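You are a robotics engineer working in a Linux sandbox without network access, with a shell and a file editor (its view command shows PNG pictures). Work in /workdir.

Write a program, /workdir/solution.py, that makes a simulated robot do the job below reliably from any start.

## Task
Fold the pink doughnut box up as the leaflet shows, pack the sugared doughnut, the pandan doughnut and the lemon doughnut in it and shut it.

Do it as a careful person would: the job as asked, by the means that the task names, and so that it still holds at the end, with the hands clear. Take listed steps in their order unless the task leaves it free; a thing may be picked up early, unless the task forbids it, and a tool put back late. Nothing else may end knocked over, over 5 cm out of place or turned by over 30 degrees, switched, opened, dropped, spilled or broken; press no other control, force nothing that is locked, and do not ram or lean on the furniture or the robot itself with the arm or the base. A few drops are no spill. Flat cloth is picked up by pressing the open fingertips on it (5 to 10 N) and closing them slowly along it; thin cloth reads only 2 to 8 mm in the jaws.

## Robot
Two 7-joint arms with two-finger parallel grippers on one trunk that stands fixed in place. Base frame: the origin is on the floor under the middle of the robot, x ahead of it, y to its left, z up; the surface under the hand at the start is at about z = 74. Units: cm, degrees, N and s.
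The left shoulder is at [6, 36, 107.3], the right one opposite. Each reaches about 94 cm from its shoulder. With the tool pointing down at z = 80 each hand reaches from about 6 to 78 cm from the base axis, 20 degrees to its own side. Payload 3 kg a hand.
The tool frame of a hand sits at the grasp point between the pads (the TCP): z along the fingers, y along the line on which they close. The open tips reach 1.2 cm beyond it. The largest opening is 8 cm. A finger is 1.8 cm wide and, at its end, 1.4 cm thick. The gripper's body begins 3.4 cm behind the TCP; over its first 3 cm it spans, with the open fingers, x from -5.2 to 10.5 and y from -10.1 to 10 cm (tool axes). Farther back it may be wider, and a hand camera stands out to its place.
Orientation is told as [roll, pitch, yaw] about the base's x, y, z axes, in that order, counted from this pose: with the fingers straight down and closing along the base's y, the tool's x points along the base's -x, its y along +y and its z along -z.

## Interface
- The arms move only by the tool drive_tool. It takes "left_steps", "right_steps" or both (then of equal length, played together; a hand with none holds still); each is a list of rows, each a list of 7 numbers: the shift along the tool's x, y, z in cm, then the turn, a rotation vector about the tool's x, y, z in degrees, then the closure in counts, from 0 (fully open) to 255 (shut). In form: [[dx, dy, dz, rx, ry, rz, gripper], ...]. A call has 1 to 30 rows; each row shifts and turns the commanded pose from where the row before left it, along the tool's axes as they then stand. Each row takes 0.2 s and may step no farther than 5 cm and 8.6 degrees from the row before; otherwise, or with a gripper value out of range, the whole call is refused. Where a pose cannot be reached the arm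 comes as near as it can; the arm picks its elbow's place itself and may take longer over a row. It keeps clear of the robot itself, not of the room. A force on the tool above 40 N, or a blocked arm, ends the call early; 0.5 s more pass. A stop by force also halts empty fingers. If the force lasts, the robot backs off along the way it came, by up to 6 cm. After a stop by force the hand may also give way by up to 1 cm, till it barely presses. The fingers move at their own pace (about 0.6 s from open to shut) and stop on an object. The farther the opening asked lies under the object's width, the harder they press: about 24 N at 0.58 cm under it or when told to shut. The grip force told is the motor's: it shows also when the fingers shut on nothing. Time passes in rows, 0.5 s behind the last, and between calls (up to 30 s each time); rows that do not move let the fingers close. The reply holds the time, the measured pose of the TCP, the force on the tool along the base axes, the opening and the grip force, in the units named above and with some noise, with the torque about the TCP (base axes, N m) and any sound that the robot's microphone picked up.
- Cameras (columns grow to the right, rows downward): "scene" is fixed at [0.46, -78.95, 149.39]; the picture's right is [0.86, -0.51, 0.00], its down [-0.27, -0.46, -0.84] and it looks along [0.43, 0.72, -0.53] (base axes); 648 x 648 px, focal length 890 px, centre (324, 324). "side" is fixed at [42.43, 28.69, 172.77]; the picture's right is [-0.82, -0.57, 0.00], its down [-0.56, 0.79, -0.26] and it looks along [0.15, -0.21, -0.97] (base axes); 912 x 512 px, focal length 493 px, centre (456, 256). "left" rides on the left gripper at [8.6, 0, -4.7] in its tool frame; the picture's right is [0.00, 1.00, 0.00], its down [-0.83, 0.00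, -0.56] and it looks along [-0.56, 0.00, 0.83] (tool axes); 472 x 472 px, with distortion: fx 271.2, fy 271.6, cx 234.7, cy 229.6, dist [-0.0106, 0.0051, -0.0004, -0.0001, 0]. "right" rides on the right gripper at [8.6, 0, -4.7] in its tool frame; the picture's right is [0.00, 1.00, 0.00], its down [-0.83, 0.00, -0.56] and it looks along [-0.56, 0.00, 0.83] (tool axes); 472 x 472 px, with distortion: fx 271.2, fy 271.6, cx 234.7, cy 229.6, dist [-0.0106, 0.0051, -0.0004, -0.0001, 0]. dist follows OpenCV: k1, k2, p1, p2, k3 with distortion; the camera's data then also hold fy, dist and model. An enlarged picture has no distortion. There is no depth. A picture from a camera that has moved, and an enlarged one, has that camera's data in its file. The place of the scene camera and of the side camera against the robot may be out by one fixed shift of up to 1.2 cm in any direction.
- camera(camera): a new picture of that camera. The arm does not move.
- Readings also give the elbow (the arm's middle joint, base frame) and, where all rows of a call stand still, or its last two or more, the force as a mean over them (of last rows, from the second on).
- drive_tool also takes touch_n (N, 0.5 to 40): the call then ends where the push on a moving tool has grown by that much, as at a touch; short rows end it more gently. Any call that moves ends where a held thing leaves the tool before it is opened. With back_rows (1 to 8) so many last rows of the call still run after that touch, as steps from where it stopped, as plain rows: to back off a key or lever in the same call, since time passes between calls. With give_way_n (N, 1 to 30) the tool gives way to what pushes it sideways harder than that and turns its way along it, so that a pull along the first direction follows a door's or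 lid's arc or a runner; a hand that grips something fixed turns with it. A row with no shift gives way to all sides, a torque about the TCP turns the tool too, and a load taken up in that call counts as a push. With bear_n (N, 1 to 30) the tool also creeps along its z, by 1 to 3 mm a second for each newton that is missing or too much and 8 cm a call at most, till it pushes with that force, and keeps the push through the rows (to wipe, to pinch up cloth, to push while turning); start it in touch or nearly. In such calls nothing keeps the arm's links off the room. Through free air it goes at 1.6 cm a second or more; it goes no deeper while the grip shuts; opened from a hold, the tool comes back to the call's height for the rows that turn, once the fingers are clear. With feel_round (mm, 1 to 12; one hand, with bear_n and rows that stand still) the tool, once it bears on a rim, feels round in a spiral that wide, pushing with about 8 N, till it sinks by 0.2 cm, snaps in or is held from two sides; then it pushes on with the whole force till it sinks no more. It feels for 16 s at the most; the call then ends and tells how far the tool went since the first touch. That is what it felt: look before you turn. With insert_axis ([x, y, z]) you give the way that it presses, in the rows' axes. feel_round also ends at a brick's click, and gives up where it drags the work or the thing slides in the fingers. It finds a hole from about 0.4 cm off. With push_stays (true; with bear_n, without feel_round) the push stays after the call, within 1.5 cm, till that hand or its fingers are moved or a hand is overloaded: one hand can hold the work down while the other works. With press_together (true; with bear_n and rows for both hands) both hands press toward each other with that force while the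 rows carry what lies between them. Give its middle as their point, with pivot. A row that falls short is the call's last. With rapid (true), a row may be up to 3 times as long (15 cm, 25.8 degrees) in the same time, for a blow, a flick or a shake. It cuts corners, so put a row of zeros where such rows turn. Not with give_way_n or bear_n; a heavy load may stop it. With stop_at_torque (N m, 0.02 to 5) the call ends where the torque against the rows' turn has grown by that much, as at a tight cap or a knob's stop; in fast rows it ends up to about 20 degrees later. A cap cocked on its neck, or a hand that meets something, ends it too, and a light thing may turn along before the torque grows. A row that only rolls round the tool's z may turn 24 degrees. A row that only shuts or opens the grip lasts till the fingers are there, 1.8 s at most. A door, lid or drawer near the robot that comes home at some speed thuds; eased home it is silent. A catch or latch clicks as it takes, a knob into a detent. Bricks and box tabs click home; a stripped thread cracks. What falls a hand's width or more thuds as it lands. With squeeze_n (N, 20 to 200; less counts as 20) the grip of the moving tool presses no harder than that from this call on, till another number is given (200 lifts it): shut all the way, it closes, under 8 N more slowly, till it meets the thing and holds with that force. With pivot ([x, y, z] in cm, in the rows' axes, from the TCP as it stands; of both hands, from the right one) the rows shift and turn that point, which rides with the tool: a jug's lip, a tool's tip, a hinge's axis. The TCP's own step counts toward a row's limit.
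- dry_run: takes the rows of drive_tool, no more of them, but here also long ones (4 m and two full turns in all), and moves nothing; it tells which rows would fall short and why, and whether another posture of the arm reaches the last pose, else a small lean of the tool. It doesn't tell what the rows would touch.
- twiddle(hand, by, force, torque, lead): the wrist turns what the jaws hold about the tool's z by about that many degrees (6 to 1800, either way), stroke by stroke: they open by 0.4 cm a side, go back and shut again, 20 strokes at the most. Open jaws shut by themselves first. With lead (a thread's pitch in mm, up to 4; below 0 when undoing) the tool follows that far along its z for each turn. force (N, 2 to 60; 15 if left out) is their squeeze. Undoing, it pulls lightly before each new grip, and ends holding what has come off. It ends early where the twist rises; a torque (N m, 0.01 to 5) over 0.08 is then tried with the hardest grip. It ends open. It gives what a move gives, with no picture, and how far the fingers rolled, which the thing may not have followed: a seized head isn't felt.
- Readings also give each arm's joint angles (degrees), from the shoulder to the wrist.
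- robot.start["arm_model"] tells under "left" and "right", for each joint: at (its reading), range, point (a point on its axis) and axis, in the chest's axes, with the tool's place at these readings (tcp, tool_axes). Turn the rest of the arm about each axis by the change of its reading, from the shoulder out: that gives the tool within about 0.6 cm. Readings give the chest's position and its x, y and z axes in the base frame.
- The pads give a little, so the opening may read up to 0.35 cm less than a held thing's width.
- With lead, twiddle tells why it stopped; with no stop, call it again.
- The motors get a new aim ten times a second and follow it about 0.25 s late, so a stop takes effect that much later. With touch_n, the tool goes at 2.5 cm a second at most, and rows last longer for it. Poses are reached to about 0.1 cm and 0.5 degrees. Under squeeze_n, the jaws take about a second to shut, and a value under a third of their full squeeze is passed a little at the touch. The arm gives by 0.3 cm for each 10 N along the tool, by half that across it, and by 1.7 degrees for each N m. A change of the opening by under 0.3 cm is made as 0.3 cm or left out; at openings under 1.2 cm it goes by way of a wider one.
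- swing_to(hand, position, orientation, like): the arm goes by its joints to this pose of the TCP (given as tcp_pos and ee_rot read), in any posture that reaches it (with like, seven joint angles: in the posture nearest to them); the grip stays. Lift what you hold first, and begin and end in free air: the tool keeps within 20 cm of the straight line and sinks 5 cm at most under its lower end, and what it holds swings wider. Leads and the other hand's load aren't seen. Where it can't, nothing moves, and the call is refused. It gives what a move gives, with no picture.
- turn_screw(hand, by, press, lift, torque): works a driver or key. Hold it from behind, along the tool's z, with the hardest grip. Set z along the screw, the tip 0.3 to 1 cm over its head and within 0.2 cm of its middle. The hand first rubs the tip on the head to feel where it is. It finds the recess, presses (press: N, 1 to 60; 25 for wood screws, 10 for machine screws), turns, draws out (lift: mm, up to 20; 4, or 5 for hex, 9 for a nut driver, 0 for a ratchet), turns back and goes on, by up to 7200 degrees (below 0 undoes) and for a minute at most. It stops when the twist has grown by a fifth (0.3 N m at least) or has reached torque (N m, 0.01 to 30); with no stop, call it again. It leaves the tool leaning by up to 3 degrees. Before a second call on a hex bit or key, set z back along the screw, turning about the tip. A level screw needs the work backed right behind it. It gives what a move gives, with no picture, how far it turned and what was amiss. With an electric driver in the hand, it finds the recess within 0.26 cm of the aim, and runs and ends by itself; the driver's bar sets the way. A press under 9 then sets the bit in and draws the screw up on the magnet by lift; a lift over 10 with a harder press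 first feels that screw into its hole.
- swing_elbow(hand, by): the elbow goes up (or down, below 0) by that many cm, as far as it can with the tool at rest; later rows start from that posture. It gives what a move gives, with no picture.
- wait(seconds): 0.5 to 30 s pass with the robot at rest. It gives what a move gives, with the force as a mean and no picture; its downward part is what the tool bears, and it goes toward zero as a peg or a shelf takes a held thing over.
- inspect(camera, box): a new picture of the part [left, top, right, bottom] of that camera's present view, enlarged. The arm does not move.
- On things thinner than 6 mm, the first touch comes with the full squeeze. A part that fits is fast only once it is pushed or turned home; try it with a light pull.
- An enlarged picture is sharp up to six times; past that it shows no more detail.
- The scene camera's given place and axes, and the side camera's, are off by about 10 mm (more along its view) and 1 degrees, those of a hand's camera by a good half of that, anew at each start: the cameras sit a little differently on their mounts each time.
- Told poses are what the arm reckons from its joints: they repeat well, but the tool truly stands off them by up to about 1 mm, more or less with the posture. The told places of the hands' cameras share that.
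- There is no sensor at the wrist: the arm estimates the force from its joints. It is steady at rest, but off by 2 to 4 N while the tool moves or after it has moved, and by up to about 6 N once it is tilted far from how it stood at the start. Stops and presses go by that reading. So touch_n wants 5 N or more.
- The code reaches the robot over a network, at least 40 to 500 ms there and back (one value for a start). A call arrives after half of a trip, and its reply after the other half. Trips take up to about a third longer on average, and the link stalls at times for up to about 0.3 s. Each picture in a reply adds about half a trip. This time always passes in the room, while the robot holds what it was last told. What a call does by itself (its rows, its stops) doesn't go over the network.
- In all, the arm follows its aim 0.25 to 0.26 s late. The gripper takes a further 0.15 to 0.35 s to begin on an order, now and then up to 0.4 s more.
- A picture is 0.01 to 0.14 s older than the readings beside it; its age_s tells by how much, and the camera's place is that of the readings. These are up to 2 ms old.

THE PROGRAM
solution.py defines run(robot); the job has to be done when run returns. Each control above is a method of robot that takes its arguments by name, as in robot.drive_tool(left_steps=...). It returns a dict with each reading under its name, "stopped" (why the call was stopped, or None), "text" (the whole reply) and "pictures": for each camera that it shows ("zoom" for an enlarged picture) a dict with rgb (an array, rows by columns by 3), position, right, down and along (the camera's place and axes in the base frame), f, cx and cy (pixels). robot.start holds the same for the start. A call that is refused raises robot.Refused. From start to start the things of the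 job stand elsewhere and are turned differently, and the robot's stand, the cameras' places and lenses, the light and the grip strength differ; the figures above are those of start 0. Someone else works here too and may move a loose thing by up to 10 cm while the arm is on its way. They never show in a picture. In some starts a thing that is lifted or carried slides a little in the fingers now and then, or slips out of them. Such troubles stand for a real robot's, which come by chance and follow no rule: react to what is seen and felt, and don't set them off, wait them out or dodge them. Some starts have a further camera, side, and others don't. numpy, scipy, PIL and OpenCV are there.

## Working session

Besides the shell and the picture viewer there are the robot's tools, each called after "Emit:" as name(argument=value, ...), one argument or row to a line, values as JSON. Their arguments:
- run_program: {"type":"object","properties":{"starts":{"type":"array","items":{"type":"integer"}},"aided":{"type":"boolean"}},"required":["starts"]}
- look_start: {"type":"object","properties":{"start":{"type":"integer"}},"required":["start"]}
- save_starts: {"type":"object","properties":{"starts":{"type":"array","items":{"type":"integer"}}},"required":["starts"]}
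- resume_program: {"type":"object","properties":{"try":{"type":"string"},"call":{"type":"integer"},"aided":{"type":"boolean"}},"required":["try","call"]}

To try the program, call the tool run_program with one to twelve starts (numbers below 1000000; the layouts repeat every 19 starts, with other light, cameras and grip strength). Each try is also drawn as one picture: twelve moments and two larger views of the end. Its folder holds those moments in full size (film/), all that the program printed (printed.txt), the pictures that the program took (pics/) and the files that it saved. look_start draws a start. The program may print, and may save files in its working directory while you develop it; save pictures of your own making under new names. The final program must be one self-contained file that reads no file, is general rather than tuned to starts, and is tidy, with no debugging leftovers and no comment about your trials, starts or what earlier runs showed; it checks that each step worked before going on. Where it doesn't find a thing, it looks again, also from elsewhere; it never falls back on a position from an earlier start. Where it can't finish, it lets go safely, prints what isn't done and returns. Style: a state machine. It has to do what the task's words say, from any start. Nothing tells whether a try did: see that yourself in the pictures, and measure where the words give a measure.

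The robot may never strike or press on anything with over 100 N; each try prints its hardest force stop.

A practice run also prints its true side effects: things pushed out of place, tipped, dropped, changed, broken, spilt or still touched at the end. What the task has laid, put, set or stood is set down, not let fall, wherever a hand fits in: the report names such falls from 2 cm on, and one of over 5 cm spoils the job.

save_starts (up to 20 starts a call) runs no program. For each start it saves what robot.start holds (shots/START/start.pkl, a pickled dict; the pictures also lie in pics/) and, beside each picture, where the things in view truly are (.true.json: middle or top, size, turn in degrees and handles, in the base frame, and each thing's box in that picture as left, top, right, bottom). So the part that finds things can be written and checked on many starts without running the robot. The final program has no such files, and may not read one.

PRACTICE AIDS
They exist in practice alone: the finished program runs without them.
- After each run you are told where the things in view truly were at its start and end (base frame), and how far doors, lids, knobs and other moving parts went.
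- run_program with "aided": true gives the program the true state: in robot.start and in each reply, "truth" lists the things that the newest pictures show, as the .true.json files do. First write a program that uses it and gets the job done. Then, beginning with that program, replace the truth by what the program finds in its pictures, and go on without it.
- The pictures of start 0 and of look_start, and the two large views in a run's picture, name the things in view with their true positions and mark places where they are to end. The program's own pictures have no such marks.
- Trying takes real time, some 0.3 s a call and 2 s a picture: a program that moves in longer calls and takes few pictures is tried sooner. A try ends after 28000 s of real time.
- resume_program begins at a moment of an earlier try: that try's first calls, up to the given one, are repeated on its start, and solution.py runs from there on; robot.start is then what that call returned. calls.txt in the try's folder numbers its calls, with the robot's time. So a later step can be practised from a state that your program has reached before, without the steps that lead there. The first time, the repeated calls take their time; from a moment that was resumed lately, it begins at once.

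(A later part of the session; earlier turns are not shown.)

Emit:
run_program(
  starts=[2,4,7,10,11,12,13,14,16,17,22,27],
  aided=true,
)

```text
start 2: the program ran to its end; ended at 1165 s after 450 calls; force stops 1, the hardest at 40 N; side effects: none; picture: runs/071_start2/film.png
truly, at the start (base frame, cm): pink doughnut box middle [40.0, 4.5, 74.1], turned -85.0 degrees; sugared doughnut middle [48.2, -31.3, 76.3], turned -24.0 degrees; pink doughnut box inside top [40.4, 4.6, 74.3], turned -85.0 degrees; pandan doughnut middle [51.9, -23.3, 76.3], turned -24.0 degrees; lemon doughnut middle [55.5, -15.2, 76.3], turned -24.0 degrees; pink doughnut box back wall middle [48.9, 5.4, 74.1], turned to -0.0 degrees (shut 90.0, open 0.0); pink doughnut box lid middle [57.6, 6.2, 74.1], turned to -0.0 degrees (shut 90.0, open 0.0); pink doughnut box left back ear middle [47.5, 18.3, 74.1], turned to 0.0 degrees (shut 90.0, open 0.0); pink doughnut box right back ear middle [49.9, -7.6, 74.1], turned to 0.0 degrees (shut 90.0, open 0.0); pink doughnut box left lid wing middle [56.4, 18.3, 74.1], turned to 0.0 degrees (shut 90.0, open 0.0); pink doughnut box left outer wall middle [38.6, 18.6, 74.1], turned to -0.0 degrees (shut 90.0, open 0.0); pink doughnut box right lid wing middle [58.7, -5.8, 74.1], turned to 0.0 degrees (shut 90.0, open 0.0); pink doughnut box right outer wall middle [41.3, -9.5, 74.1], turned to -0.0 degrees (shut 90.0, open 0.0); pink doughnut box front wall middle [31.1, 3.7, 74.1], turned to 0.0 degrees (shut 90.0, open 0.0); pink doughnut box tuck flap middle [65.9, 7.0, 74.1], turned to -0.0 degrees (shut 90.0, open 0.0); pink doughnut box left wall top middle [38.3, 22.1, 74.1], turned to 0.0 degrees (shut 90.0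, open 0.0)
truly, at the end (base frame, cm): pink doughnut box middle [49.9, 20.6, 74.1], turned -90.0 degrees; pink doughnut box inside top [50.3, 20.6, 74.3], turned -90.0 degrees; pandan doughnut middle [48.1, 24.9, 75.4], turned -33.0 degrees; lemon doughnut middle [48.0, 16.5, 75.4], turned -33.0 degrees; pink doughnut box left wall top middle [49.9, 31.2, 80.7], turned to 77.5 degrees (shut 90.0, open 0.0); pink doughnut box right wall top middle [49.9, 10.1, 80.7], turned to 84.0 degrees (shut 90.0, open 0.0); pink doughnut box left lid wing middle [50.0, 30.3, 78.0], turned to 90.7 degrees (shut 90.0, open 0.0); pink doughnut box right lid wing middle [50.0, 11.0, 78.0], turned to 91.0 degrees (shut 90.0, open 0.0); pink doughnut box left outer wall middle [49.9, 31.5, 77.4], turned to 89.7 degrees (shut 90.0, open 0.0); pink doughnut box right outer wall middle [49.9, 9.8, 77.4], turned to 89.6 degrees (shut 90.0, open 0.0); pink doughnut box left inner wall middle [49.9, 30.8, 77.6], turned to 101.8 degrees (shut 90.0, open 0.0); pink doughnut box right inner wall middle [49.9, 10.5, 77.5], turned to 95.4 degrees (shut 90.0, open 0.0); pink doughnut box left front ear middle [46.7, 31.2, 77.3], turned to 89.5 degrees (shut 90.0, open 0.0); pink doughnut box right front ear middle [46.7, 10.1, 77.3], turned to 89.6 degrees (shut 90.0, open 0.0); pink doughnut box left back ear middle [53.0, 31.2, 77.2], turned to 89.5 degrees (shut 90.0, open 0.0); pink doughnut box right back ear middle [53.0, 10.1, 77.2], turned to 89.5 degrees (shut 90.0, open 0.0)
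truly, parts that move: pink doughnut box back wall turns from 90 (shut) to 0 (open) degrees: -0 at the start, -0.1 to 146.2 on the way, 91.2 at the end; pink doughnut box lid turns from 90 (shut) to 0 (open) degrees: -0 at the start, -65.8 to 91.2 on the way, 91.1 at the end; pink doughnut box left back ear turns from 90 (shut) to 0 (open) degrees: 0 at the start, -24 to 137.1 on the way, 89.5 at the end; pink doughnut box right back ear turns from 90 (shut) to 0 (open) degrees: 0 at the start, -24 to 137.7 on the way, 89.5 at the end; pink doughnut box left lid wing turns from 90 (shut) to 0 (open) degrees: 0 at the start, -0.7 to 151.9 on the way, 90.7 at the end; pink doughnut box left outer wall turns from 90 (shut) to 0 (open) degrees: -0 at the start, -0 to 90.4 on the way, 89.7 at the end; pink doughnut box right lid wing turns from 90 (shut) to 0 (open) degrees: 0 at the start, 0 to 156.6 on the way, 91 at the end; pink doughnut box right outer wall turns from 90 (shut) to 0 (open) degrees: -0 at the start, -1.6 to 90.4 on the way, 89.6 at the end
front_wall: a pose is out of reach
The box is folded, packed and shut.

start 4: the program ran to its end; ended at 238 s after 113 calls; force stops 1, the hardest at 40 N; side effects: none; picture: runs/071_start4/film.png
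truly, at the start (base frame, cm): pink doughnut box middle [41.5, 20.3, 74.1], turned -73.0 degrees; sugared doughnut middle [37.2, -8.0, 76.3], turned -122.0 degrees; pink doughnut box inside top [41.9, 20.4, 74.3], turned -73.0 degrees; pandan doughnut middle [44.7, -12.6, 76.3], turned -122.0 degrees; lemon doughnut middle [52.2, -17.3, 76.3], turned -122.0 degrees; serving board middle [44.7, -12.6, 74.6], turned -122.0 degrees; pink doughnut box left lid wing middle [54.9, 37.0, 74.1], turned to 0.0 degrees (shut 90.0, open 0.0); pink doughnut box lid middle [58.4, 25.4, 74.1], turned to -0.0 degrees (shut 90.0, open 0.0); pink doughnut box left back ear middle [46.1, 35.3, 74.1], turned to 0.0 degrees (shut 90.0, open 0.0); pink doughnut box back wall middle [50.1, 22.9, 74.1], turned to -0.0 degrees (shut 90.0, open 0.0); pink doughnut box tuck flap middle [66.4, 27.8, 74.1], turned to -0.0 degrees (shut 90.0, open 0.0); yellow t-shirt middle [72.0, -32.1, 77.6], its own corners (two of the hem, then the upper outer ends) [[80.0, -32.2, 74.2], [72.7, -33.2, 74.2], [67.3, -22.9, 74.1], [77.5, -40.5, 74.1]], the middle of its top edge [63.7, -30.8, 74.5], 19% lying open; pink doughnut box left outer wall middle [37.4, 33.8, 74.1], turned to -0.0 degrees (shut 90.0, open 0.0); pink doughnut box right inner wall middle [47.7, 0.0, 74.1], turned to 0.0 degrees (shut 90.0, open 0.0); pink doughnut box left wall top middle [36.4, 37.2, 74.1], turned to 0.0 degrees (shut 90.0, open 0.0); pink doughnut box right lid wing middle [61.9, 13.8, 74.1], turned to 0.0 degrees (shut 90.0, open 0.0)
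truly, at the end (base frame, cm): pink doughnut box middle [35.4, 27.5, 74.2], turned -45.0 degrees; sugared doughnut middle [37.2, -8.0, 76.3], turned -122.0 degrees; pink doughnut box inside top [35.6, 27.8, 74.3], turned -45.0 degrees; pandan doughnut middle [44.7, -12.6, 76.3], turned -122.0 degrees; lemon doughnut middle [52.2, -17.3, 76.3], turned -122.0 degrees; pink doughnut box front wall middle [31.2, 23.4, 77.4], turned to 86.3 degrees (shut 90.0, open 0.0); pink doughnut box left front ear middle [21.8, 32.4, 77.2], turned to -7.8 degrees (shut 90.0, open 0.0); pink doughnut box right front ear middle [40.1, 13.9, 77.2], turned to -7.8 degrees (shut 90.0, open 0.0); pink doughnut box back wall middle [41.7, 33.8, 74.1], turned to 0.0 degrees (shut 90.0, open 0.0); pink doughnut box left outer wall middle [25.4, 37.5, 74.2], turned to 0.3 degrees (shut 90.0, open 0.0); pink doughnut box right outer wall middle [45.3, 17.5, 74.2], turned to 0.2 degrees (shut 90.0, open 0.0); pink doughnut box left wall top middle [22.9, 40.1, 74.2], turned to -0.1 degrees (shut 90.0, open 0.0); pink doughnut box right wall top middle [47.8, 15.0, 74.2], turned to 0.0 degrees (shut 90.0, open 0.0); pink doughnut box left back ear middle [32.4, 42.9, 74.2], turned to 1.2 degrees (shut 90.0, open 0.0); pink doughnut box right back ear middle [50.7, 24.4, 74.2], turned to 0.2 degrees (shut 90.0, open 0.0); pink doughnut box left inner wall middle [20.4, 42.6, 74.2], turned to -0.1 degrees (shut 90.0, open 0.0)
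truly, parts that move: pink doughnut box left lid wing turns from 90 (shut) to 0 (open) degrees: 0 at the start, 0 to 1.1 on the way, 1 at the end; pink doughnut box lid turns from 90 (shut) to 0 (open) degrees: -0 at the start, -0 to -0 on the way, 0 at the end; pink doughnut box left back ear turns from 90 (shut) to 0 (open) degrees: 0 at the start, 0 to 1.3 on the way, 1.2 at the end; pink doughnut box back wall turns from 90 (shut) to 0 (open) degrees: -0 at the start, -0 to 0.2 on the way, 0 at the end; pink doughnut box tuck flap turns from 90 (shut) to 0 (open) degrees: -0 at the start, -0 to -0 on the way, -0 at the end; pink doughnut box left outer wall turns from 90 (shut) to 0 (open) degrees: -0 at the start, -0 to 0.3 on the way, 0.3 at the end; pink doughnut box right inner wall turns from 90 (shut) to 0 (open) degrees: 0 at the start, 0 to 0 on the way, -0 at the end; pink doughnut box left wall top turns from 90 (shut) to 0 (open) degrees: 0 at the start, -0.1 to 0 on the way, -0.1 at the end
raise_front: the panel "front" stands at 1 degrees
turn_blank: a pose is out of reach
turn_blank: a pose is out of reach
turn_blank: a pose is out of reach
Not done: turn_blank and all that comes after it.

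start 7: the program ran to its end; ended at 734 s after 321 calls; force stops 1, the hardest at 40 N; side effects: none; picture: runs/071_start7/film.png
truly, at the start (base frame, cm): pink doughnut box middle [53.9, 27.4, 74.1], turned -67.0 degrees; sugared doughnut middle [64.9, -3.0, 76.3], turned 83.0 degrees; pink doughnut box inside top [54.3, 27.5, 74.3], turned -67.0 degrees; pandan doughnut middle [56.1, -2.0, 76.3], turned 83.0 degrees; lemon doughnut middle [47.4, -0.9, 76.3], turned 83.0 degrees; pink doughnut box left outer wall middle [48.3, 40.3, 74.1], turned to -0.0 degrees (shut 90.0, open 0.0); pink doughnut box left back ear middle [56.8, 42.8, 74.1], turned to 0.0 degrees (shut 90.0, open 0.0); pink doughnut box left wall top middle [46.9, 43.6, 74.1], turned to 0.0 degrees (shut 90.0, open 0.0); pink doughnut box left front ear middle [40.7, 35.8, 74.1], turned to -0.0 degrees (shut 90.0, open 0.0); pink doughnut box back wall middle [62.1, 30.9, 74.1], turned to -0.0 degrees (shut 90.0, open 0.0); pink doughnut box front wall middle [45.7, 23.8, 74.1], turned to 0.0 degrees (shut 90.0, open 0.0); pink doughnut box left inner wall middle [45.5, 46.8, 74.1], turned to 0.0 degrees (shut 90.0, open 0.0); pink doughnut box left lid wing middle [65.3, 45.5, 74.1], turned to 0.0 degrees (shut 90.0, open 0.0); pink doughnut box lid middle [70.1, 34.4, 74.1], turned to -0.0 degrees (shut 90.0, open 0.0); serving board middle [56.1, -2.0, 74.6], turned 83.0 degrees; pink doughnut box right outer wall middle [59.5, 14.4, 74.1], turned to -0.0 degrees (shut 90.0, open 0.0)
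truly, at the end (base frame, cm): pink doughnut box middle [49.5, 28.9, 74.1], turned -91.0 degrees; sugared doughnut middle [64.9, -3.0, 76.3], turned 83.0 degrees; pink doughnut box inside top [49.9, 28.9, 74.3], turned -91.0 degrees; pandan doughnut middle [56.1, -2.0, 76.3], turned 83.0 degrees; lemon doughnut middle [47.4, -0.9, 76.3], turned 83.0 degrees; pink doughnut box right lid wing middle [55.4, 16.7, 86.1], turned to 0.1 degrees (shut 90.0, open 0.0); pink doughnut box tuck flap middle [54.7, 28.8, 94.4], turned to 0.1 degrees (shut 90.0, open 0.0); pink doughnut box left lid wing middle [55.7, 40.9, 86.1], turned to 0.1 degrees (shut 90.0, open 0.0); pink doughnut box left inner wall middle [49.6, 40.8, 81.1], turned to 72.8 degrees (shut 90.0, open 0.0); pink doughnut box left wall top middle [49.7, 43.8, 79.6], turned to 34.6 degrees (shut 90.0, open 0.0); pink doughnut box lid middle [55.6, 28.8, 86.0], turned to 14.5 degrees (shut 90.0, open 0.0); pink doughnut box right back ear middle [53.1, 17.9, 77.6], turned to 80.0 degrees (shut 90.0, open 0.0); pink doughnut box right front ear middle [46.1, 18.5, 77.4], turned to 92.6 degrees (shut 90.0, open 0.0); pink doughnut box left back ear middle [53.3, 39.7, 77.6], turned to 80.8 degrees (shut 90.0, open 0.0); pink doughnut box left outer wall middle [49.7, 41.7, 76.7], turned to 51.3 degrees (shut 90.0, open 0.0); pink doughnut box left front ear middle [46.3, 39.4, 77.4], turned to 88.5 degrees (shut 90.0, open 0.0)
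truly, parts that move: pink doughnut box left outer wall turns from 90 (shut) to 0 (open) degrees: -0 at the start, -0 to 90.5 on the way, 51.3 at the end; pink doughnut box left back ear turns from 90 (shut) to 0 (open) degrees: 0 at the start, -22.3 to 136.4 on the way, 80.8 at the end; pink doughnut box left wall top turns from 90 (shut) to 0 (open) degrees: 0 at the start, -0.1 to 66.2 on the way, 34.6 at the end; pink doughnut box left front ear turns from 90 (shut) to 0 (open) degrees: -0 at the start, -17.8 to 152.9 on the way, 88.5 at the end; pink doughnut box back wall turns from 90 (shut) to 0 (open) degrees: -0 at the start, -0 to 145.6 on the way, 82.5 at the end; pink doughnut box front wall turns from 90 (shut) to 0 (open) degrees: 0 at the start, 0 to 144.2 on the way, 86.2 at the end; pink doughnut box left inner wall turns from 90 (shut) to 0 (open) degrees: 0 at the start, -0.1 to 124.6 on the way, 72.8 at the end; pink doughnut box left lid wing turns from 90 (shut) to 0 (open) degrees: 0 at the start, 0 to 0.2 on the way, 0.1 at the end
raise_front: the panel "front" stands at 1 degrees
square_blank: a pose is out of reach
side_wall left: a pose is out of reach
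side_wall left: a pose is out of reach
side_wall left: a pose is out of reach
Not done: side_wall left and all that comes after it.

start 10: the program ran to its end; ended at 726 s after 230 calls; force stops 2, the hardest at 50 N; side effects: none; picture: runs/071_start10/film.png
truly, at the start (base frame, cm): pink doughnut box middle [54.4, 26.0, 74.1], turned -108.0 degrees; sugared doughnut middle [68.9, -17.8, 76.3], turned 68.0 degrees; pink doughnut box inside top [54.8, 25.9, 74.3], turned -108.0 degrees; pandan doughnut middle [60.7, -14.5, 76.3], turned 68.0 degrees; lemon doughnut middle [52.5, -11.3, 76.3], turned 68.0 degrees; serving board middle [60.7, -14.5, 74.6], turned 68.0 degrees; pink doughnut box back wall middle [62.9, 23.3, 74.1], turned to -0.0 degrees (shut 90.0, open 0.0); pink doughnut box left back ear middle [66.8, 35.7, 74.1], turned to 0.0 degrees (shut 90.0, open 0.0); pink doughnut box lid middle [71.2, 20.6, 74.1], turned to -0.0 degrees (shut 90.0, open 0.0); pink doughnut box left outer wall middle [58.8, 39.4, 74.1], turned to -0.0 degrees (shut 90.0, open 0.0); pink doughnut box left lid wing middle [75.0, 32.1, 74.1], turned to 0.0 degrees (shut 90.0, open 0.0); pink doughnut box left wall top middle [59.9, 42.8, 74.1], turned to 0.0 degrees (shut 90.0, open 0.0); yellow t-shirt middle [82.0, -42.1, 77.6], its own corners (two of the hem, then the upper outer ends) [[90.0, -42.2, 74.2], [82.8, -43.2, 74.2], [77.3, -32.9, 74.1], [87.5, -50.5, 74.1]], the middle of its top edge [73.7, -40.8, 74.5], 19% lying open; pink doughnut box front wall middle [46.0, 28.8, 74.1], turned to 0.0 degrees (shut 90.0, open 0.0); pink doughnut box left inner wall middle [61.0, 46.2, 74.1], turned to 0.0 degrees (shut 90.0, open 0.0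); pink doughnut box left front ear middle [50.1, 41.1, 74.1], turned to -0.0 degrees (shut 90.0, open 0.0)
truly, at the end (base frame, cm): pink doughnut box middle [51.2, 25.3, 74.1], turned -90.0 degrees; sugared doughnut middle [68.9, -17.8, 76.3], turned 68.0 degrees; pink doughnut box inside top [51.6, 25.3, 74.3], turned -90.0 degrees; pandan doughnut middle [60.7, -14.5, 76.3], turned 68.0 degrees; lemon doughnut middle [52.5, -11.3, 76.3], turned 68.0 degrees; pink doughnut box left lid wing middle [59.0, 37.4, 86.0], turned to 0.1 degrees (shut 90.0, open 0.0); pink doughnut box right lid wing middle [58.9, 13.2, 86.0], turned to 0.1 degrees (shut 90.0, open 0.0); pink doughnut box tuck flap middle [60.2, 25.3, 94.2], turned to 0.5 degrees (shut 90.0, open 0.0); pink doughnut box left inner wall middle [51.2, 37.9, 82.2], turned to 15.6 degrees (shut 90.0, open 0.0); pink doughnut box left wall top middle [51.2, 40.1, 79.5], turned to 63.8 degrees (shut 90.0, open 0.0); pink doughnut box lid middle [59.0, 25.3, 86.0], turned to 3.2 degrees (shut 90.0, open 0.0); pink doughnut box left back ear middle [55.1, 36.3, 77.7], turned to 77.3 degrees (shut 90.0, open 0.0); pink doughnut box left outer wall middle [51.2, 38.2, 76.7], turned to 50.7 degrees (shut 90.0, open 0.0); pink doughnut box right back ear middle [55.0, 14.5, 77.7], turned to 82.3 degrees (shut 90.0, open 0.0); pink doughnut box left front ear middle [47.9, 35.7, 77.4], turned to 92.7 degrees (shut 90.0, open 0.0); pink doughnut box right front ear middle [47.8, 14.9, 77.4], turned to 92.4 degrees (shut 90.0, open 0.0)
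truly, parts that move: pink doughnut box back wall turns from 90 (shut) to 0 (open) degrees: -0 at the start, -0.1 to 145.5 on the way, 78.3 at the end; pink doughnut box left back ear turns from 90 (shut) to 0 (open) degrees: 0 at the start, -22 to 129.2 on the way, 77.3 at the end; pink doughnut box lid turns from 90 (shut) to 0 (open) degrees: -0 at the start, -0 to 13.3 on the way, 3.2 at the end; pink doughnut box left outer wall turns from 90 (shut) to 0 (open) degrees: -0 at the start, -0 to 90.4 on the way, 50.7 at the end; pink doughnut box left lid wing turns from 90 (shut) to 0 (open) degrees: 0 at the start, 0 to 0.1 on the way, 0.1 at the end; pink doughnut box left wall top turns from 90 (shut) to 0 (open) degrees: 0 at the start, 0 to 119.7 on the way, 63.8 at the end; pink doughnut box front wall turns from 90 (shut) to 0 (open) degrees: 0 at the start, 0 to 143.4 on the way, 86 at the end; pink doughnut box left inner wall turns from 90 (shut) to 0 (open) degrees: 0 at the start, -16.7 to 116.7 on the way, 15.6 at the end
side_wall left: the panel "left outer" stands at 51 degrees
side_wall left: stopped in row 3 (left hand): the force on the tool passed its limit at 48 N (the readings are from after the stop); the commanded pose is now the measured one
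side_wall left: stopped in row 3 (left hand): the force on the tool passed its limit at 50 N (the readings are from after the stop); the commanded pose is now the measured one
Not done: side_wall left and all that comes after it.

start 11: the program ran to its end; ended at 190 s after 74 calls; force stops 6, the hardest at 52 N; side effects: none; picture: runs/071_start11/film.png
truly, at the start (base frame, cm): pink doughnut box middle [55.9, 30.4, 74.1], turned -14.0 degrees; sugared doughnut middle [64.5, 3.4, 76.3], turned 148.0 degrees; pink doughnut box inside top [56.0, 30.8, 74.3], turned -14.0 degrees; pandan doughnut middle [59.8, -4.0, 76.3], turned 148.0 degrees; lemon doughnut middle [55.1, -11.5, 76.3], turned 148.0 degrees; pink doughnut box left back ear middle [45.4, 42.0, 74.1], turned to 0.0 degrees (shut 90.0, open 0.0); pink doughnut box left lid wing middle [48.4, 50.5, 74.1], turned to 0.0 degrees (shut 90.0, open 0.0); pink doughnut box back wall middle [58.0, 39.1, 74.1], turned to -0.0 degrees (shut 90.0, open 0.0); pink doughnut box lid middle [60.1, 47.5, 74.1], turned to -0.0 degrees (shut 90.0, open 0.0); serving board middle [59.8, -4.0, 74.6], turned 148.0 degrees; pink doughnut box left outer wall middle [42.2, 33.8, 74.1], turned to -0.0 degrees (shut 90.0, open 0.0); pink doughnut box tuck flap middle [62.1, 55.7, 74.1], turned to -0.0 degrees (shut 90.0, open 0.0); pink doughnut box left wall top middle [38.7, 34.7, 74.1], turned to -0.0 degrees (shut 90.0, open 0.0); pink doughnut box left inner wall middle [35.3, 35.5, 74.1], turned to -0.0 degrees (shut 90.0, open 0.0); pink doughnut box right lid wing middle [71.9, 44.7, 74.1], turned to 0.0 degrees (shut 90.0, open 0.0); pink doughnut box right back ear middle [70.6,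 35.8, 74.1], turned to 0.0 degrees (shut 90.0, open 0.0)
truly, at the end (base frame, cm): pink doughnut box middle [56.3, 31.0, 74.2], turned -12.0 degrees; sugared doughnut middle [64.5, 3.4, 76.3], turned 148.0 degrees; pink doughnut box inside top [56.4, 31.4, 74.3], turned -12.0 degrees; pandan doughnut middle [59.8, -4.0, 76.3], turned 148.0 degrees; lemon doughnut middle [55.1, -11.5, 76.3], turned 148.0 degrees; pink doughnut box lid middle [59.9, 48.3, 74.2], turned to 0.0 degrees (shut 90.0, open 0.0); pink doughnut box front wall middle [55.1, 25.2, 77.4], turned to 84.9 degrees (shut 90.0, open 0.0); pink doughnut box tuck flap middle [61.6, 56.5, 74.2], turned to -0.0 degrees (shut 90.0, open 0.0); pink doughnut box left lid wing middle [48.0, 50.7, 74.2], turned to 0.2 degrees (shut 90.0, open 0.0); pink doughnut box right front ear middle [67.9, 22.6, 77.3], turned to -0.8 degrees (shut 90.0, open 0.0); pink doughnut box back wall middle [58.1, 39.7, 74.1], turned to 0.0 degrees (shut 90.0, open 0.0); serving board middle [59.8, -4.0, 74.6], turned 148.0 degrees; pink doughnut box left back ear middle [45.4, 42.2, 74.2], turned to 0.1 degrees (shut 90.0, open 0.0); pink doughnut box right lid wing middle [71.7, 45.9, 74.2], turned to 0.1 degrees (shut 90.0, open 0.0); pink doughnut box left front ear middle [42.4, 27.8, 77.3], turned to -0.8 degrees (shut 90.0, open 0.0); pink doughnut box right back ear middle [70.8, 37.0, 74.2], turned to 0.1 degrees (shut 90.0, open 0.0)
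truly, parts that move: pink doughnut box left back ear turns from 90 (shut) to 0 (open) degrees: 0 at the start, 0 to 0.1 on the way, 0.1 at the end; pink doughnut box left lid wing turns from 90 (shut) to 0 (open) degrees: 0 at the start, 0 to 0.2 on the way, 0.2 at the end; pink doughnut box back wall turns from 90 (shut) to 0 (open) degrees: -0 at the start, -0 to 0.7 on the way, 0 at the end; pink doughnut box lid turns from 90 (shut) to 0 (open) degrees: -0 at the start, -0 to -0 on the way, 0 at the end; pink doughnut box left outer wall turns from 90 (shut) to 0 (open) degrees: -0 at the start, -0 to 0.3 on the way, 0.3 at the end; pink doughnut box tuck flap turns from 90 (shut) to 0 (open) degrees: -0 at the start, -0 to -0 on the way, -0 at the end; pink doughnut box left wall top turns from 90 (shut) to 0 (open) degrees: -0 at the start, -0 to -0 on the way, -0 at the end; pink doughnut box left inner wall turns from 90 (shut) to 0 (open) degrees: -0 at the start, -0 to -0 on the way, -0 at the end
turn_blank: stopped in row 12 (left hand): the force on the tool passed its limit at 40 N (the readings are from after the stop); the commanded pose is now the measured one
turn_blank: stopped in row 13 (left hand): the force on the tool passed its limit at 40 N (the readings are from after the stop); the commanded pose is now the measured one
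turn_blank: stopped in row 12 (left hand): the force on the tool passed its limit at 40 N (the readings are from after the stop); the commanded pose is now the measured one
Not done: turn_blank and all that comes after it.

start 12: the program ran to its end; ended at 684 s after 263 calls; force stops 1, the hardest at 40 N; side effects: none; picture: runs/071_start12/film.png
truly, at the start (base frame, cm): pink doughnut box middle [43.5, 17.6, 74.1], turned -135.0 degrees; sugared doughnut middle [46.6, -13.6, 76.3], turned -122.0 degrees; pink doughnut box inside top [43.8, 17.4, 74.3], turned -135.0 degrees; pandan doughnut middle [54.1, -18.4, 76.3], turned -122.0 degrees; lemon doughnut middle [61.5, -23.1, 76.3], turned -122.0 degrees; pink doughnut box left outer wall middle [53.4, 27.6, 74.1], turned to -0.0 degrees (shut 90.0, open 0.0); pink doughnut box left wall top middle [56.0, 30.2, 74.1], turned to 0.0 degrees (shut 90.0, open 0.0); yellow t-shirt middle [72.0, -42.1, 77.6], its own corners (two of the hem, then the upper outer ends) [[80.0, -42.2, 74.2], [72.8, -43.2, 74.2], [67.3, -32.9, 74.1], [77.5, -50.5, 74.1]], the middle of its top edge [63.7, -40.8, 74.5], 19% lying open; pink doughnut box left front ear middle [46.4, 33.0, 74.1], turned to -0.0 degrees (shut 90.0, open 0.0); pink doughnut box left back ear middle [58.9, 20.7, 74.1], turned to 0.0 degrees (shut 90.0, open 0.0); pink doughnut box left inner wall middle [58.4, 32.7, 74.1], turned to 0.0 degrees (shut 90.0, open 0.0); serving board middle [54.1, -18.4, 74.6], turned -122.0 degrees; pink doughnut box front wall middle [37.2, 23.9, 74.1], turned to 0.0 degrees (shut 90.0, open 0.0); pink doughnut box back wall middle [49.8, 11.3, 74.1], turned to -0.0 degrees (shut 90.0, open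 0.0); pink doughnut box left lid wing middle [64.5, 13.7, 74.1], turned to 0.0 degrees (shut 90.0, open 0.0); pink doughnut box lid middle [56.0, 5.2, 74.1], turned to -0.0 degrees (shut 90.0, open 0.0)
truly, at the end (base frame, cm): pink doughnut box middle [35.2, 37.2, 79.7], turned -112.0 degrees; sugared doughnut middle [46.6, -13.6, 76.3], turned -122.0 degrees; pink doughnut box inside top [35.4, 37.2, 79.4], turned -112.0 degrees; pandan doughnut middle [54.1, -18.4, 76.3], turned -122.0 degrees; lemon doughnut middle [61.5, -23.1, 76.3], turned -122.0 degrees; pink doughnut box front wall middle [37.3, 36.4, 86.2], turned to 83.2 degrees (shut 90.0, open 0.0); pink doughnut box right front ear middle [33.9, 26.6, 83.7], turned to 93.5 degrees (shut 90.0, open 0.0); pink doughnut box right outer wall middle [30.0, 24.2, 79.8], turned to 1.3 degrees (shut 90.0, open 0.0); pink doughnut box right wall top middle [28.7, 20.8, 79.8], turned to 1.4 degrees (shut 90.0, open 0.0); pink doughnut box right inner wall middle [27.5, 17.5, 79.8], turned to 1.1 degrees (shut 90.0, open 0.0); pink doughnut box right back ear middle [34.8, 25.7, 76.6], turned to 81.9 degrees (shut 90.0, open 0.0); pink doughnut box left front ear middle [41.9, 45.9, 83.7], turned to 88.3 degrees (shut 90.0, open 0.0); pink doughnut box back wall middle [39.0, 35.7, 74.2], turned to 81.3 degrees (shut 90.0, open 0.0); pink doughnut box left outer wall middle [42.5, 48.1, 80.1], turned to 52.5 degrees (shut 90.0, open 0.0); pink doughnut box left wall top middle [45.9, 48.8, 80.6], turned to 37.8 degrees (shut 90.0, open 0.0); pink doughnut box left inner wall middle [46.0, 45.5, 80.8], turned to 71.1 degrees (shut 90.0, open 0.0)
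truly, parts that move: pink doughnut box left outer wall turns from 90 (shut) to 0 (open) degrees: -0 at the start, -0 to 90.5 on the way, 52.5 at the end; pink doughnut box left wall top turns from 90 (shut) to 0 (open) degrees: 0 at the start, 0 to 70.1 on the way, 37.8 at the end; pink doughnut box left front ear turns from 90 (shut) to 0 (open) degrees: -0 at the start, -10.4 to 153.8 on the way, 88.3 at the end; pink doughnut box left back ear turns from 90 (shut) to 0 (open) degrees: 0 at the start, -23.1 to 136.8 on the way, 81.3 at the end; pink doughnut box left inner wall turns from 90 (shut) to 0 (open) degrees: 0 at the start, -0.1 to 123.1 on the way, 71.1 at the end; pink doughnut box front wall turns from 90 (shut) to 0 (open) degrees: 0 at the start, 0 to 141.3 on the way, 83.2 at the end; pink doughnut box back wall turns from 90 (shut) to 0 (open) degrees: -0 at the start, -0 to 145.9 on the way, 81.3 at the end; pink doughnut box left lid wing turns from 90 (shut) to 0 (open) degrees: 0 at the start, 0 to 0.2 on the way, 0.1 at the end
side_wall left: the panel "left outer" stands at 52 degrees
side_wall left: a pose is out of reach
side_wall left: a pose is out of reach
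Not done: side_wall left and all that comes after it.

start 13: the program ran to its end; ended at 683 s after 292 calls; force stops 3, the hardest at 47 N; side effects: none; picture: runs/071_start13/film.png
truly, at the start (base frame, cm): pink doughnut box middle [43.2, 23.1, 74.1], turned -99.0 degrees; sugared doughnut middle [35.0, -21.2, 76.3], turned -118.0 degrees; pink doughnut box inside top [43.6, 23.0, 74.3], turned -99.0 degrees; pandan doughnut middle [42.8, -25.2, 76.3], turned -118.0 degrees; lemon doughnut middle [50.6, -29.3, 76.3], turned -118.0 degrees; pink doughnut box left lid wing middle [62.6, 32.2, 74.1], turned to 0.0 degrees (shut 90.0, open 0.0); pink doughnut box lid middle [60.7, 20.2, 74.1], turned to -0.0 degrees (shut 90.0, open 0.0); pink doughnut box left back ear middle [54.0, 34.5, 74.1], turned to 0.0 degrees (shut 90.0, open 0.0); pink doughnut box back wall middle [52.0, 21.6, 74.1], turned to -0.0 degrees (shut 90.0, open 0.0); pink doughnut box tuck flap middle [68.9, 18.9, 74.1], turned to -0.0 degrees (shut 90.0, open 0.0); pink doughnut box left outer wall middle [45.5, 37.0, 74.1], turned to -0.0 degrees (shut 90.0, open 0.0); pink doughnut box left wall top middle [46.1, 40.5, 74.1], turned to 0.0 degrees (shut 90.0, open 0.0); pink doughnut box right lid wing middle [58.7, 8.3, 74.1], turned to 0.0 degrees (shut 90.0, open 0.0); pink doughnut box left inner wall middle [46.7, 44.0, 74.1], turned to 0.0 degrees (shut 90.0, open 0.0); pink doughnut box right back ear middle [49.8, 8.8, 74.1], turned to 0.0 degrees (shut 90.0, open 0.0); leaflet middle [87.6, 21.4, 87.3], turned -89.0 degrees
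truly, at the end (base frame, cm): pink doughnut box middle [39.3, 32.3, 79.8], turned -86.0 degrees; sugared doughnut middle [35.0, -21.2, 76.3], turned -118.0 degrees; pink doughnut box inside top [39.4, 32.3, 79.4], turned -86.0 degrees; pandan doughnut middle [42.8, -25.2, 76.3], turned -118.0 degrees; lemon doughnut middle [50.6, -29.3, 76.3], turned -118.0 degrees; pink doughnut box left front ear middle [41.7, 43.1, 83.1], turned to 88.4 degrees (shut 90.0, open 0.0); pink doughnut box right front ear middle [43.3, 22.2, 83.1], turned to 91.8 degrees (shut 90.0, open 0.0); pink doughnut box right inner wall middle [41.3, 11.2, 79.8], turned to 0.9 degrees (shut 90.0, open 0.0); pink doughnut box right wall top middle [40.8, 14.7, 79.8], turned to 1.0 degrees (shut 90.0, open 0.0); pink doughnut box right outer wall middle [40.5, 18.2, 79.8], turned to 1.3 degrees (shut 90.0, open 0.0); pink doughnut box left wall top middle [43.5, 47.6, 79.9], turned to 37.9 degrees (shut 90.0, open 0.0); pink doughnut box left outer wall middle [40.8, 45.4, 79.8], turned to 50.5 degrees (shut 90.0, open 0.0); pink doughnut box left inner wall middle [45.2, 44.8, 79.9], turned to 70.9 degrees (shut 90.0, open 0.0); pink doughnut box front wall middle [42.4, 32.5, 85.7], turned to 87.2 degrees (shut 90.0, open 0.0); pink doughnut box right back ear middle [43.3, 21.7, 76.6], turned to 81.4 degrees (shut 90.0, open 0.0); pink doughnut box left back ear middle [41.7, 43.2, 76.7], turned to 85.9 degrees (shut 90.0, open 0.0)
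truly, parts that move: pink doughnut box left lid wing turns from 90 (shut) to 0 (open) degrees: 0 at the start, 0 to 0.2 on the way, 0.1 at the end; pink doughnut box lid turns from 90 (shut) to 0 (open) degrees: -0 at the start, -0 to 15.1 on the way, 4.1 at the end; pink doughnut box left back ear turns from 90 (shut) to 0 (open) degrees: 0 at the start, -24 to 136.7 on the way, 85.9 at the end; pink doughnut box back wall turns from 90 (shut) to 0 (open) degrees: -0 at the start, -0 to 146.2 on the way, 89.2 at the end; pink doughnut box tuck flap turns from 90 (shut) to 0 (open) degrees: -0 at the start, -0 to 4.3 on the way, 0.7 at the end; pink doughnut box left outer wall turns from 90 (shut) to 0 (open) degrees: -0 at the start, -0 to 90.5 on the way, 50.5 at the end; pink doughnut box left wall top turns from 90 (shut) to 0 (open) degrees: 0 at the start, 0 to 71.9 on the way, 37.9 at the end; pink doughnut box right lid wing turns from 90 (shut) to 0 (open) degrees: 0 at the start, 0 to 5.9 on the way, 0.8 at the end
raise_front: the panel "front" stands at 1 degrees
side_wall left: the panel "left outer" stands at 52 degrees
side_wall left: stopped in row 6 (right hand): the force on the tool passed its limit at 47 N (the readings are from after the stop); the commanded pose is now the measured one
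side_wall left: stopped in row 6 (right hand): the force on the tool passed its limit at 45 N (the readings are from after the stop); the commanded pose is now the measured one
Not done: side_wall left and all that comes after it.

start 14: the program ran to its end; ended at 686 s after 253 calls; force stops 1, the hardest at 47 N; side effects: none; picture: runs/071_start14/film.png
truly, at the start (base frame, cm): pink doughnut box middle [47.8, 14.0, 74.1], turned -30.0 degrees; sugared doughnut middle [40.4, -28.7, 76.3], turned -26.0 degrees; pink doughnut box inside top [48.0, 14.3, 74.3], turned -30.0 degrees; pandan doughnut middle [44.2, -20.8, 76.3], turned -26.0 degrees; lemon doughnut middle [48.1, -12.9, 76.3], turned -26.0 degrees; pink doughnut box right back ear middle [63.4, 15.0, 74.1], turned to 0.0 degrees (shut 90.0, open 0.0); pink doughnut box right lid wing middle [67.2, 23.1, 74.1], turned to 0.0 degrees (shut 90.0, open 0.0); pink doughnut box back wall middle [52.3, 21.7, 74.1], turned to -0.0 degrees (shut 90.0, open 0.0); pink doughnut box lid middle [56.7, 29.2, 74.1], turned to -0.0 degrees (shut 90.0, open 0.0); pink doughnut box right outer wall middle [60.0, 6.9, 74.1], turned to -0.0 degrees (shut 90.0, open 0.0); pink doughnut box right wall top middle [63.1, 5.1, 74.1], turned to 0.0 degrees (shut 90.0, open 0.0); pink doughnut box tuck flap middle [61.0, 36.5, 74.1], turned to -0.0 degrees (shut 90.0, open 0.0); pink doughnut box right inner wall middle [66.1, 3.3, 74.1], turned to 0.0 degrees (shut 90.0, open 0.0); yellow t-shirt middle [77.0, -42.2, 77.6], its own corners (two of the hem, then the upper outer ends) [[85.0, -42.2, 74.2], [77.7, -43.3, 74.2], [72.3, -33.0, 74.1], [82.5, -50.5, 74.1]], the middle of its top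 edge [68.7, -40.9, 74.5], 19% lying open; pink doughnut box left lid wing middle [46.3, 35.4, 74.1], turned to 0.0 degrees (shut 90.0, open 0.0); pink doughnut box left back ear middle [41.0, 28.1, 74.1], turned to 0.0 degrees (shut 90.0, open 0.0)
truly, at the end (base frame, cm): pink doughnut box middle [50.6, 23.0, 74.1], turned -90.0 degrees; sugared doughnut middle [40.4, -28.7, 76.3], turned -26.0 degrees; pink doughnut box inside top [51.0, 23.0, 74.3], turned -90.0 degrees; pandan doughnut middle [44.2, -20.8, 76.3], turned -26.0 degrees; lemon doughnut middle [48.1, -12.9, 76.3], turned -26.0 degrees; pink doughnut box right lid wing middle [57.8, 10.9, 86.1], turned to 0.0 degrees (shut 90.0, open 0.0); pink doughnut box left lid wing middle [57.8, 35.1, 86.1], turned to 0.1 degrees (shut 90.0, open 0.0); pink doughnut box tuck flap middle [58.8, 23.0, 94.4], turned to 0.6 degrees (shut 90.0, open 0.0); pink doughnut box left wall top middle [50.6, 33.5, 80.7], turned to 75.5 degrees (shut 90.0, open 0.0); pink doughnut box lid middle [57.8, 23.0, 86.1], turned to -0.1 degrees (shut 90.0, open 0.0); pink doughnut box right back ear middle [54.2, 12.0, 77.5], turned to 78.9 degrees (shut 90.0, open 0.0); pink doughnut box left outer wall middle [50.6, 33.8, 77.4], turned to 89.7 degrees (shut 90.0, open 0.0); pink doughnut box left inner wall middle [50.6, 33.1, 77.6], turned to 103.7 degrees (shut 90.0, open 0.0); pink doughnut box left back ear middle [54.2, 33.5, 77.6], turned to 89.5 degrees (shut 90.0, open 0.0); pink doughnut box right front ear middle [47.5, 12.6, 77.3], turned to 92.4 degrees (shut 90.0, open 0.0); pink doughnut box left front ear middle [47.4, 33.5, 77.3], turned to 89.5 degrees (shut 90.0, open 0.0)
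truly, parts that move: pink doughnut box right back ear turns from 90 (shut) to 0 (open) degrees: 0 at the start, -21.2 to 134.2 on the way, 78.9 at the end; pink doughnut box right lid wing turns from 90 (shut) to 0 (open) degrees: 0 at the start, 0 to 0.1 on the way, 0 at the end; pink doughnut box back wall turns from 90 (shut) to 0 (open) degrees: -0 at the start, -0 to 145.2 on the way, 82.8 at the end; pink doughnut box lid turns from 90 (shut) to 0 (open) degrees: -0 at the start, -0.1 to 14.3 on the way, -0.1 at the end; pink doughnut box right outer wall turns from 90 (shut) to 0 (open) degrees: -0 at the start, -0.5 to 0.3 on the way, 0.3 at the end; pink doughnut box right wall top turns from 90 (shut) to 0 (open) degrees: 0 at the start, -0.6 to 0 on the way, -0.2 at the end; pink doughnut box tuck flap turns from 90 (shut) to 0 (open) degrees: -0 at the start, -0 to 5.1 on the way, 0.6 at the end; pink doughnut box right inner wall turns from 90 (shut) to 0 (open) degrees: 0 at the start, 0 to 0.7 on the way, 0.1 at the end
side_wall left: the panel "left outer" stands at 51 degrees
side_wall left: stopped in row 3 (left hand): the force on the tool passed its limit at 47 N (the readings are from after the stop); the commanded pose is now the measured one
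side_wall left: a pose is out of reach
Not done: side_wall left and all that comes after it.

start 16: the program ran to its end; ended at 669 s after 222 calls; force stops 2, the hardest at 50 N; side effects: none; picture: runs/071_start16/film.png
truly, at the start (base frame, cm): pink doughnut box middle [44.9, 26.6, 74.1], turned -117.0 degrees; sugared doughnut middle [47.6, -18.9, 76.3], turned 41.0 degrees; pink doughnut box inside top [45.3, 26.4, 74.3], turned -117.0 degrees; pandan doughnut middle [41.9, -12.3, 76.3], turned 41.0 degrees; lemon doughnut middle [36.1, -5.6, 76.3], turned 41.0 degrees; serving board middle [41.9, -12.3, 74.6], turned 41.0 degrees; pink doughnut box left outer wall middle [51.2, 39.2, 74.1], turned to -0.0 degrees (shut 90.0, open 0.0); pink doughnut box left front ear middle [42.9, 42.2, 74.1], turned to -0.0 degrees (shut 90.0, open 0.0); pink doughnut box left wall top middle [52.8, 42.4, 74.1], turned to 0.0 degrees (shut 90.0, open 0.0); pink doughnut box front wall middle [37.0, 30.6, 74.1], turned to 0.0 degrees (shut 90.0, open 0.0); pink doughnut box left back ear middle [58.6, 34.3, 74.1], turned to 0.0 degrees (shut 90.0, open 0.0); pink doughnut box back wall middle [52.9, 22.6, 74.1], turned to -0.0 degrees (shut 90.0, open 0.0); pink doughnut box left inner wall middle [54.4, 45.6, 74.1], turned to 0.0 degrees (shut 90.0, open 0.0); yellow t-shirt middle [72.0, -32.1, 77.6], its own corners (two of the hem, then the upper outer ends) [[80.0, -32.2, 74.2], [72.7, -33.2, 74.2], [67.3, -22.9, 74.1], [77.5, -40.5, 74.1]], the middle of its top edge [63.7, -30.8, 74.5], 19% lying open; pink doughnut box right lid wing middle [55.3, 7.9, 74.1], turned to 0.0 degrees (shut 90.0, open 0.0); pink doughnut box left lid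 wing middle [66.1, 29.5, 74.1], turned to 0.0 degrees (shut 90.0, open 0.0)
truly, at the end (base frame, cm): pink doughnut box middle [42.9, 28.0, 79.8], turned -95.0 degrees; sugared doughnut middle [47.6, -18.9, 76.3], turned 41.0 degrees; pink doughnut box inside top [43.1, 28.0, 79.4], turned -95.0 degrees; pandan doughnut middle [41.9, -12.3, 76.3], turned 41.0 degrees; lemon doughnut middle [36.1, -5.6, 76.3], turned 41.0 degrees; pink doughnut box right front ear middle [45.2, 17.3, 83.3], turned to 90.5 degrees (shut 90.0, open 0.0); pink doughnut box left front ear middle [46.9, 38.2, 83.3], turned to 89.4 degrees (shut 90.0, open 0.0); pink doughnut box right inner wall middle [41.4, 6.9, 79.8], turned to 1.2 degrees (shut 90.0, open 0.0); pink doughnut box right wall top middle [41.5, 10.4, 79.8], turned to 1.2 degrees (shut 90.0, open 0.0); pink doughnut box right outer wall middle [41.8, 14.0, 79.8], turned to 0.8 degrees (shut 90.0, open 0.0); pink doughnut box left wall top middle [49.4, 42.7, 80.0], turned to 34.3 degrees (shut 90.0, open 0.0); pink doughnut box left outer wall middle [46.4, 40.7, 79.9], turned to 49.0 degrees (shut 90.0, open 0.0); pink doughnut box front wall middle [45.8, 27.8, 85.8], turned to 85.6 degrees (shut 90.0, open 0.0); pink doughnut box left inner wall middle [50.9, 39.7, 80.1], turned to 70.7 degrees (shut 90.0, open 0.0); pink doughnut box right back ear middle [45.3, 16.7, 76.6], turned to 76.8 degrees (shut 90.0, open 0.0); pink doughnut box left back ear middle [47.1, 38.5, 76.6], turned to 84.2 degrees (shut 90.0, open 0.0)
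truly, parts that move: pink doughnut box left outer wall turns from 90 (shut) to 0 (open) degrees: -0 at the start, -0 to 90.5 on the way, 49 at the end; pink doughnut box left front ear turns from 90 (shut) to 0 (open) degrees: -0 at the start, -12.2 to 155.3 on the way, 89.4 at the end; pink doughnut box left wall top turns from 90 (shut) to 0 (open) degrees: 0 at the start, -0.1 to 65.1 on the way, 34.3 at the end; pink doughnut box front wall turns from 90 (shut) to 0 (open) degrees: 0 at the start, 0 to 140.8 on the way, 85.6 at the end; pink doughnut box left back ear turns from 90 (shut) to 0 (open) degrees: 0 at the start, -26.6 to 130 on the way, 84.2 at the end; pink doughnut box back wall turns from 90 (shut) to 0 (open) degrees: -0 at the start, -0 to 147.1 on the way, 87.4 at the end; pink doughnut box left inner wall turns from 90 (shut) to 0 (open) degrees: 0 at the start, -0.1 to 123.2 on the way, 70.7 at the end; pink doughnut box right lid wing turns from 90 (shut) to 0 (open) degrees: 0 at the start, 0 to 0.1 on the way, 0.1 at the end
side_wall left: a pose is out of reach
side_wall left: stopped in row 6 (right hand): the force on the tool passed its limit at 49 N (the readings are from after the stop); the commanded pose is now the measured one
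side_wall left: stopped in row 6 (right hand): the force on the tool passed its limit at 50 N (the readings are from after the stop); the commanded pose is now the measured one
Not done: side_wall left and all that comes after it.

start 17: the program ran to its end; ended at 707 s after 263 calls; force stops 2, the hardest at 46 N; side effects: none; picture: runs/071_start17/film.png
truly, at the start (base frame, cm): pink doughnut box middle [44.7, 18.7, 74.1], turned -126.0 degrees; sugared doughnut middle [38.6, -14.2, 76.3], turned -109.0 degrees; pink doughnut box inside top [45.1, 18.5, 74.3], turned -126.0 degrees; pandan doughnut middle [46.9, -17.1, 76.3], turned -109.0 degrees; lemon doughnut middle [55.2, -20.0, 76.3], turned -109.0 degrees; pink doughnut box left lid wing middle [66.1, 17.9, 74.1], turned to 0.0 degrees (shut 90.0, open 0.0); pink doughnut box left back ear middle [59.5, 23.9, 74.1], turned to 0.0 degrees (shut 90.0, open 0.0); yellow t-shirt middle [77.0, -37.2, 77.6], its own corners (two of the hem, then the upper outer ends) [[85.0, -37.2, 74.2], [77.7, -38.3, 74.2], [72.3, -28.0, 74.1], [82.5, -45.5, 74.1]], the middle of its top edge [68.7, -35.9, 74.5], 19% lying open; pink doughnut box left outer wall middle [53.1, 30.0, 74.1], turned to -0.0 degrees (shut 90.0, open 0.0); pink doughnut box left wall top middle [55.2, 32.9, 74.1], turned to 0.0 degrees (shut 90.0, open 0.0); pink doughnut box left inner wall middle [57.3, 35.8, 74.1], turned to 0.0 degrees (shut 90.0, open 0.0); pink doughnut box lid middle [58.9, 8.2, 74.1], turned to -0.0 degrees (shut 90.0, open 0.0); pink doughnut box back wall middle [51.9, 13.4, 74.1], turned to -0.0 degrees (shut 90.0, open 0.0); pink doughnut box tuck flap middle [65.7, 3.2, 74.1], turned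 to -0.0 degrees (shut 90.0, open 0.0); leaflet middle [94.2, 29.8, 87.3], turned -86.0 degrees; serving board middle [46.9, -17.1, 74.6], turned -109.0 degrees
truly, at the end (base frame, cm): pink doughnut box middle [39.6, 31.9, 79.8], turned -87.0 degrees; sugared doughnut middle [38.6, -14.2, 76.3], turned -109.0 degrees; pink doughnut box inside top [39.8, 31.9, 79.4], turned -87.0 degrees; pandan doughnut middle [46.9, -17.1, 76.3], turned -109.0 degrees; lemon doughnut middle [55.2, -20.0, 76.3], turned -109.0 degrees; pink doughnut box right front ear middle [43.2, 21.7, 83.4], turned to 92.2 degrees (shut 90.0, open 0.0); pink doughnut box left front ear middle [42.1, 42.6, 83.4], turned to 88.4 degrees (shut 90.0, open 0.0); pink doughnut box right inner wall middle [41.1, 10.7, 79.8], turned to 1.0 degrees (shut 90.0, open 0.0); pink doughnut box right wall top middle [40.7, 14.3, 79.8], turned to 1.1 degrees (shut 90.0, open 0.0); pink doughnut box right outer wall middle [40.4, 17.8, 79.8], turned to 1.2 degrees (shut 90.0, open 0.0); pink doughnut box left wall top middle [44.2, 47.2, 80.2], turned to 39.3 degrees (shut 90.0, open 0.0); pink doughnut box left outer wall middle [41.5, 44.9, 80.0], turned to 50.2 degrees (shut 90.0, open 0.0); pink doughnut box left inner wall middle [45.8, 44.2, 80.3], turned to 70.6 degrees (shut 90.0, open 0.0); pink doughnut box front wall middle [42.4, 32.0, 85.9], turned to 86.0 degrees (shut 90.0, open 0.0); pink doughnut box right back ear middle [43.8, 21.2, 76.6], turned to 81.6 degrees (shut 90.0, open 0.0); pink doughnut box left back ear middle [42.7, 42.9, 76.6], turned to 82.7 degrees (shut 90.0, open 0.0)
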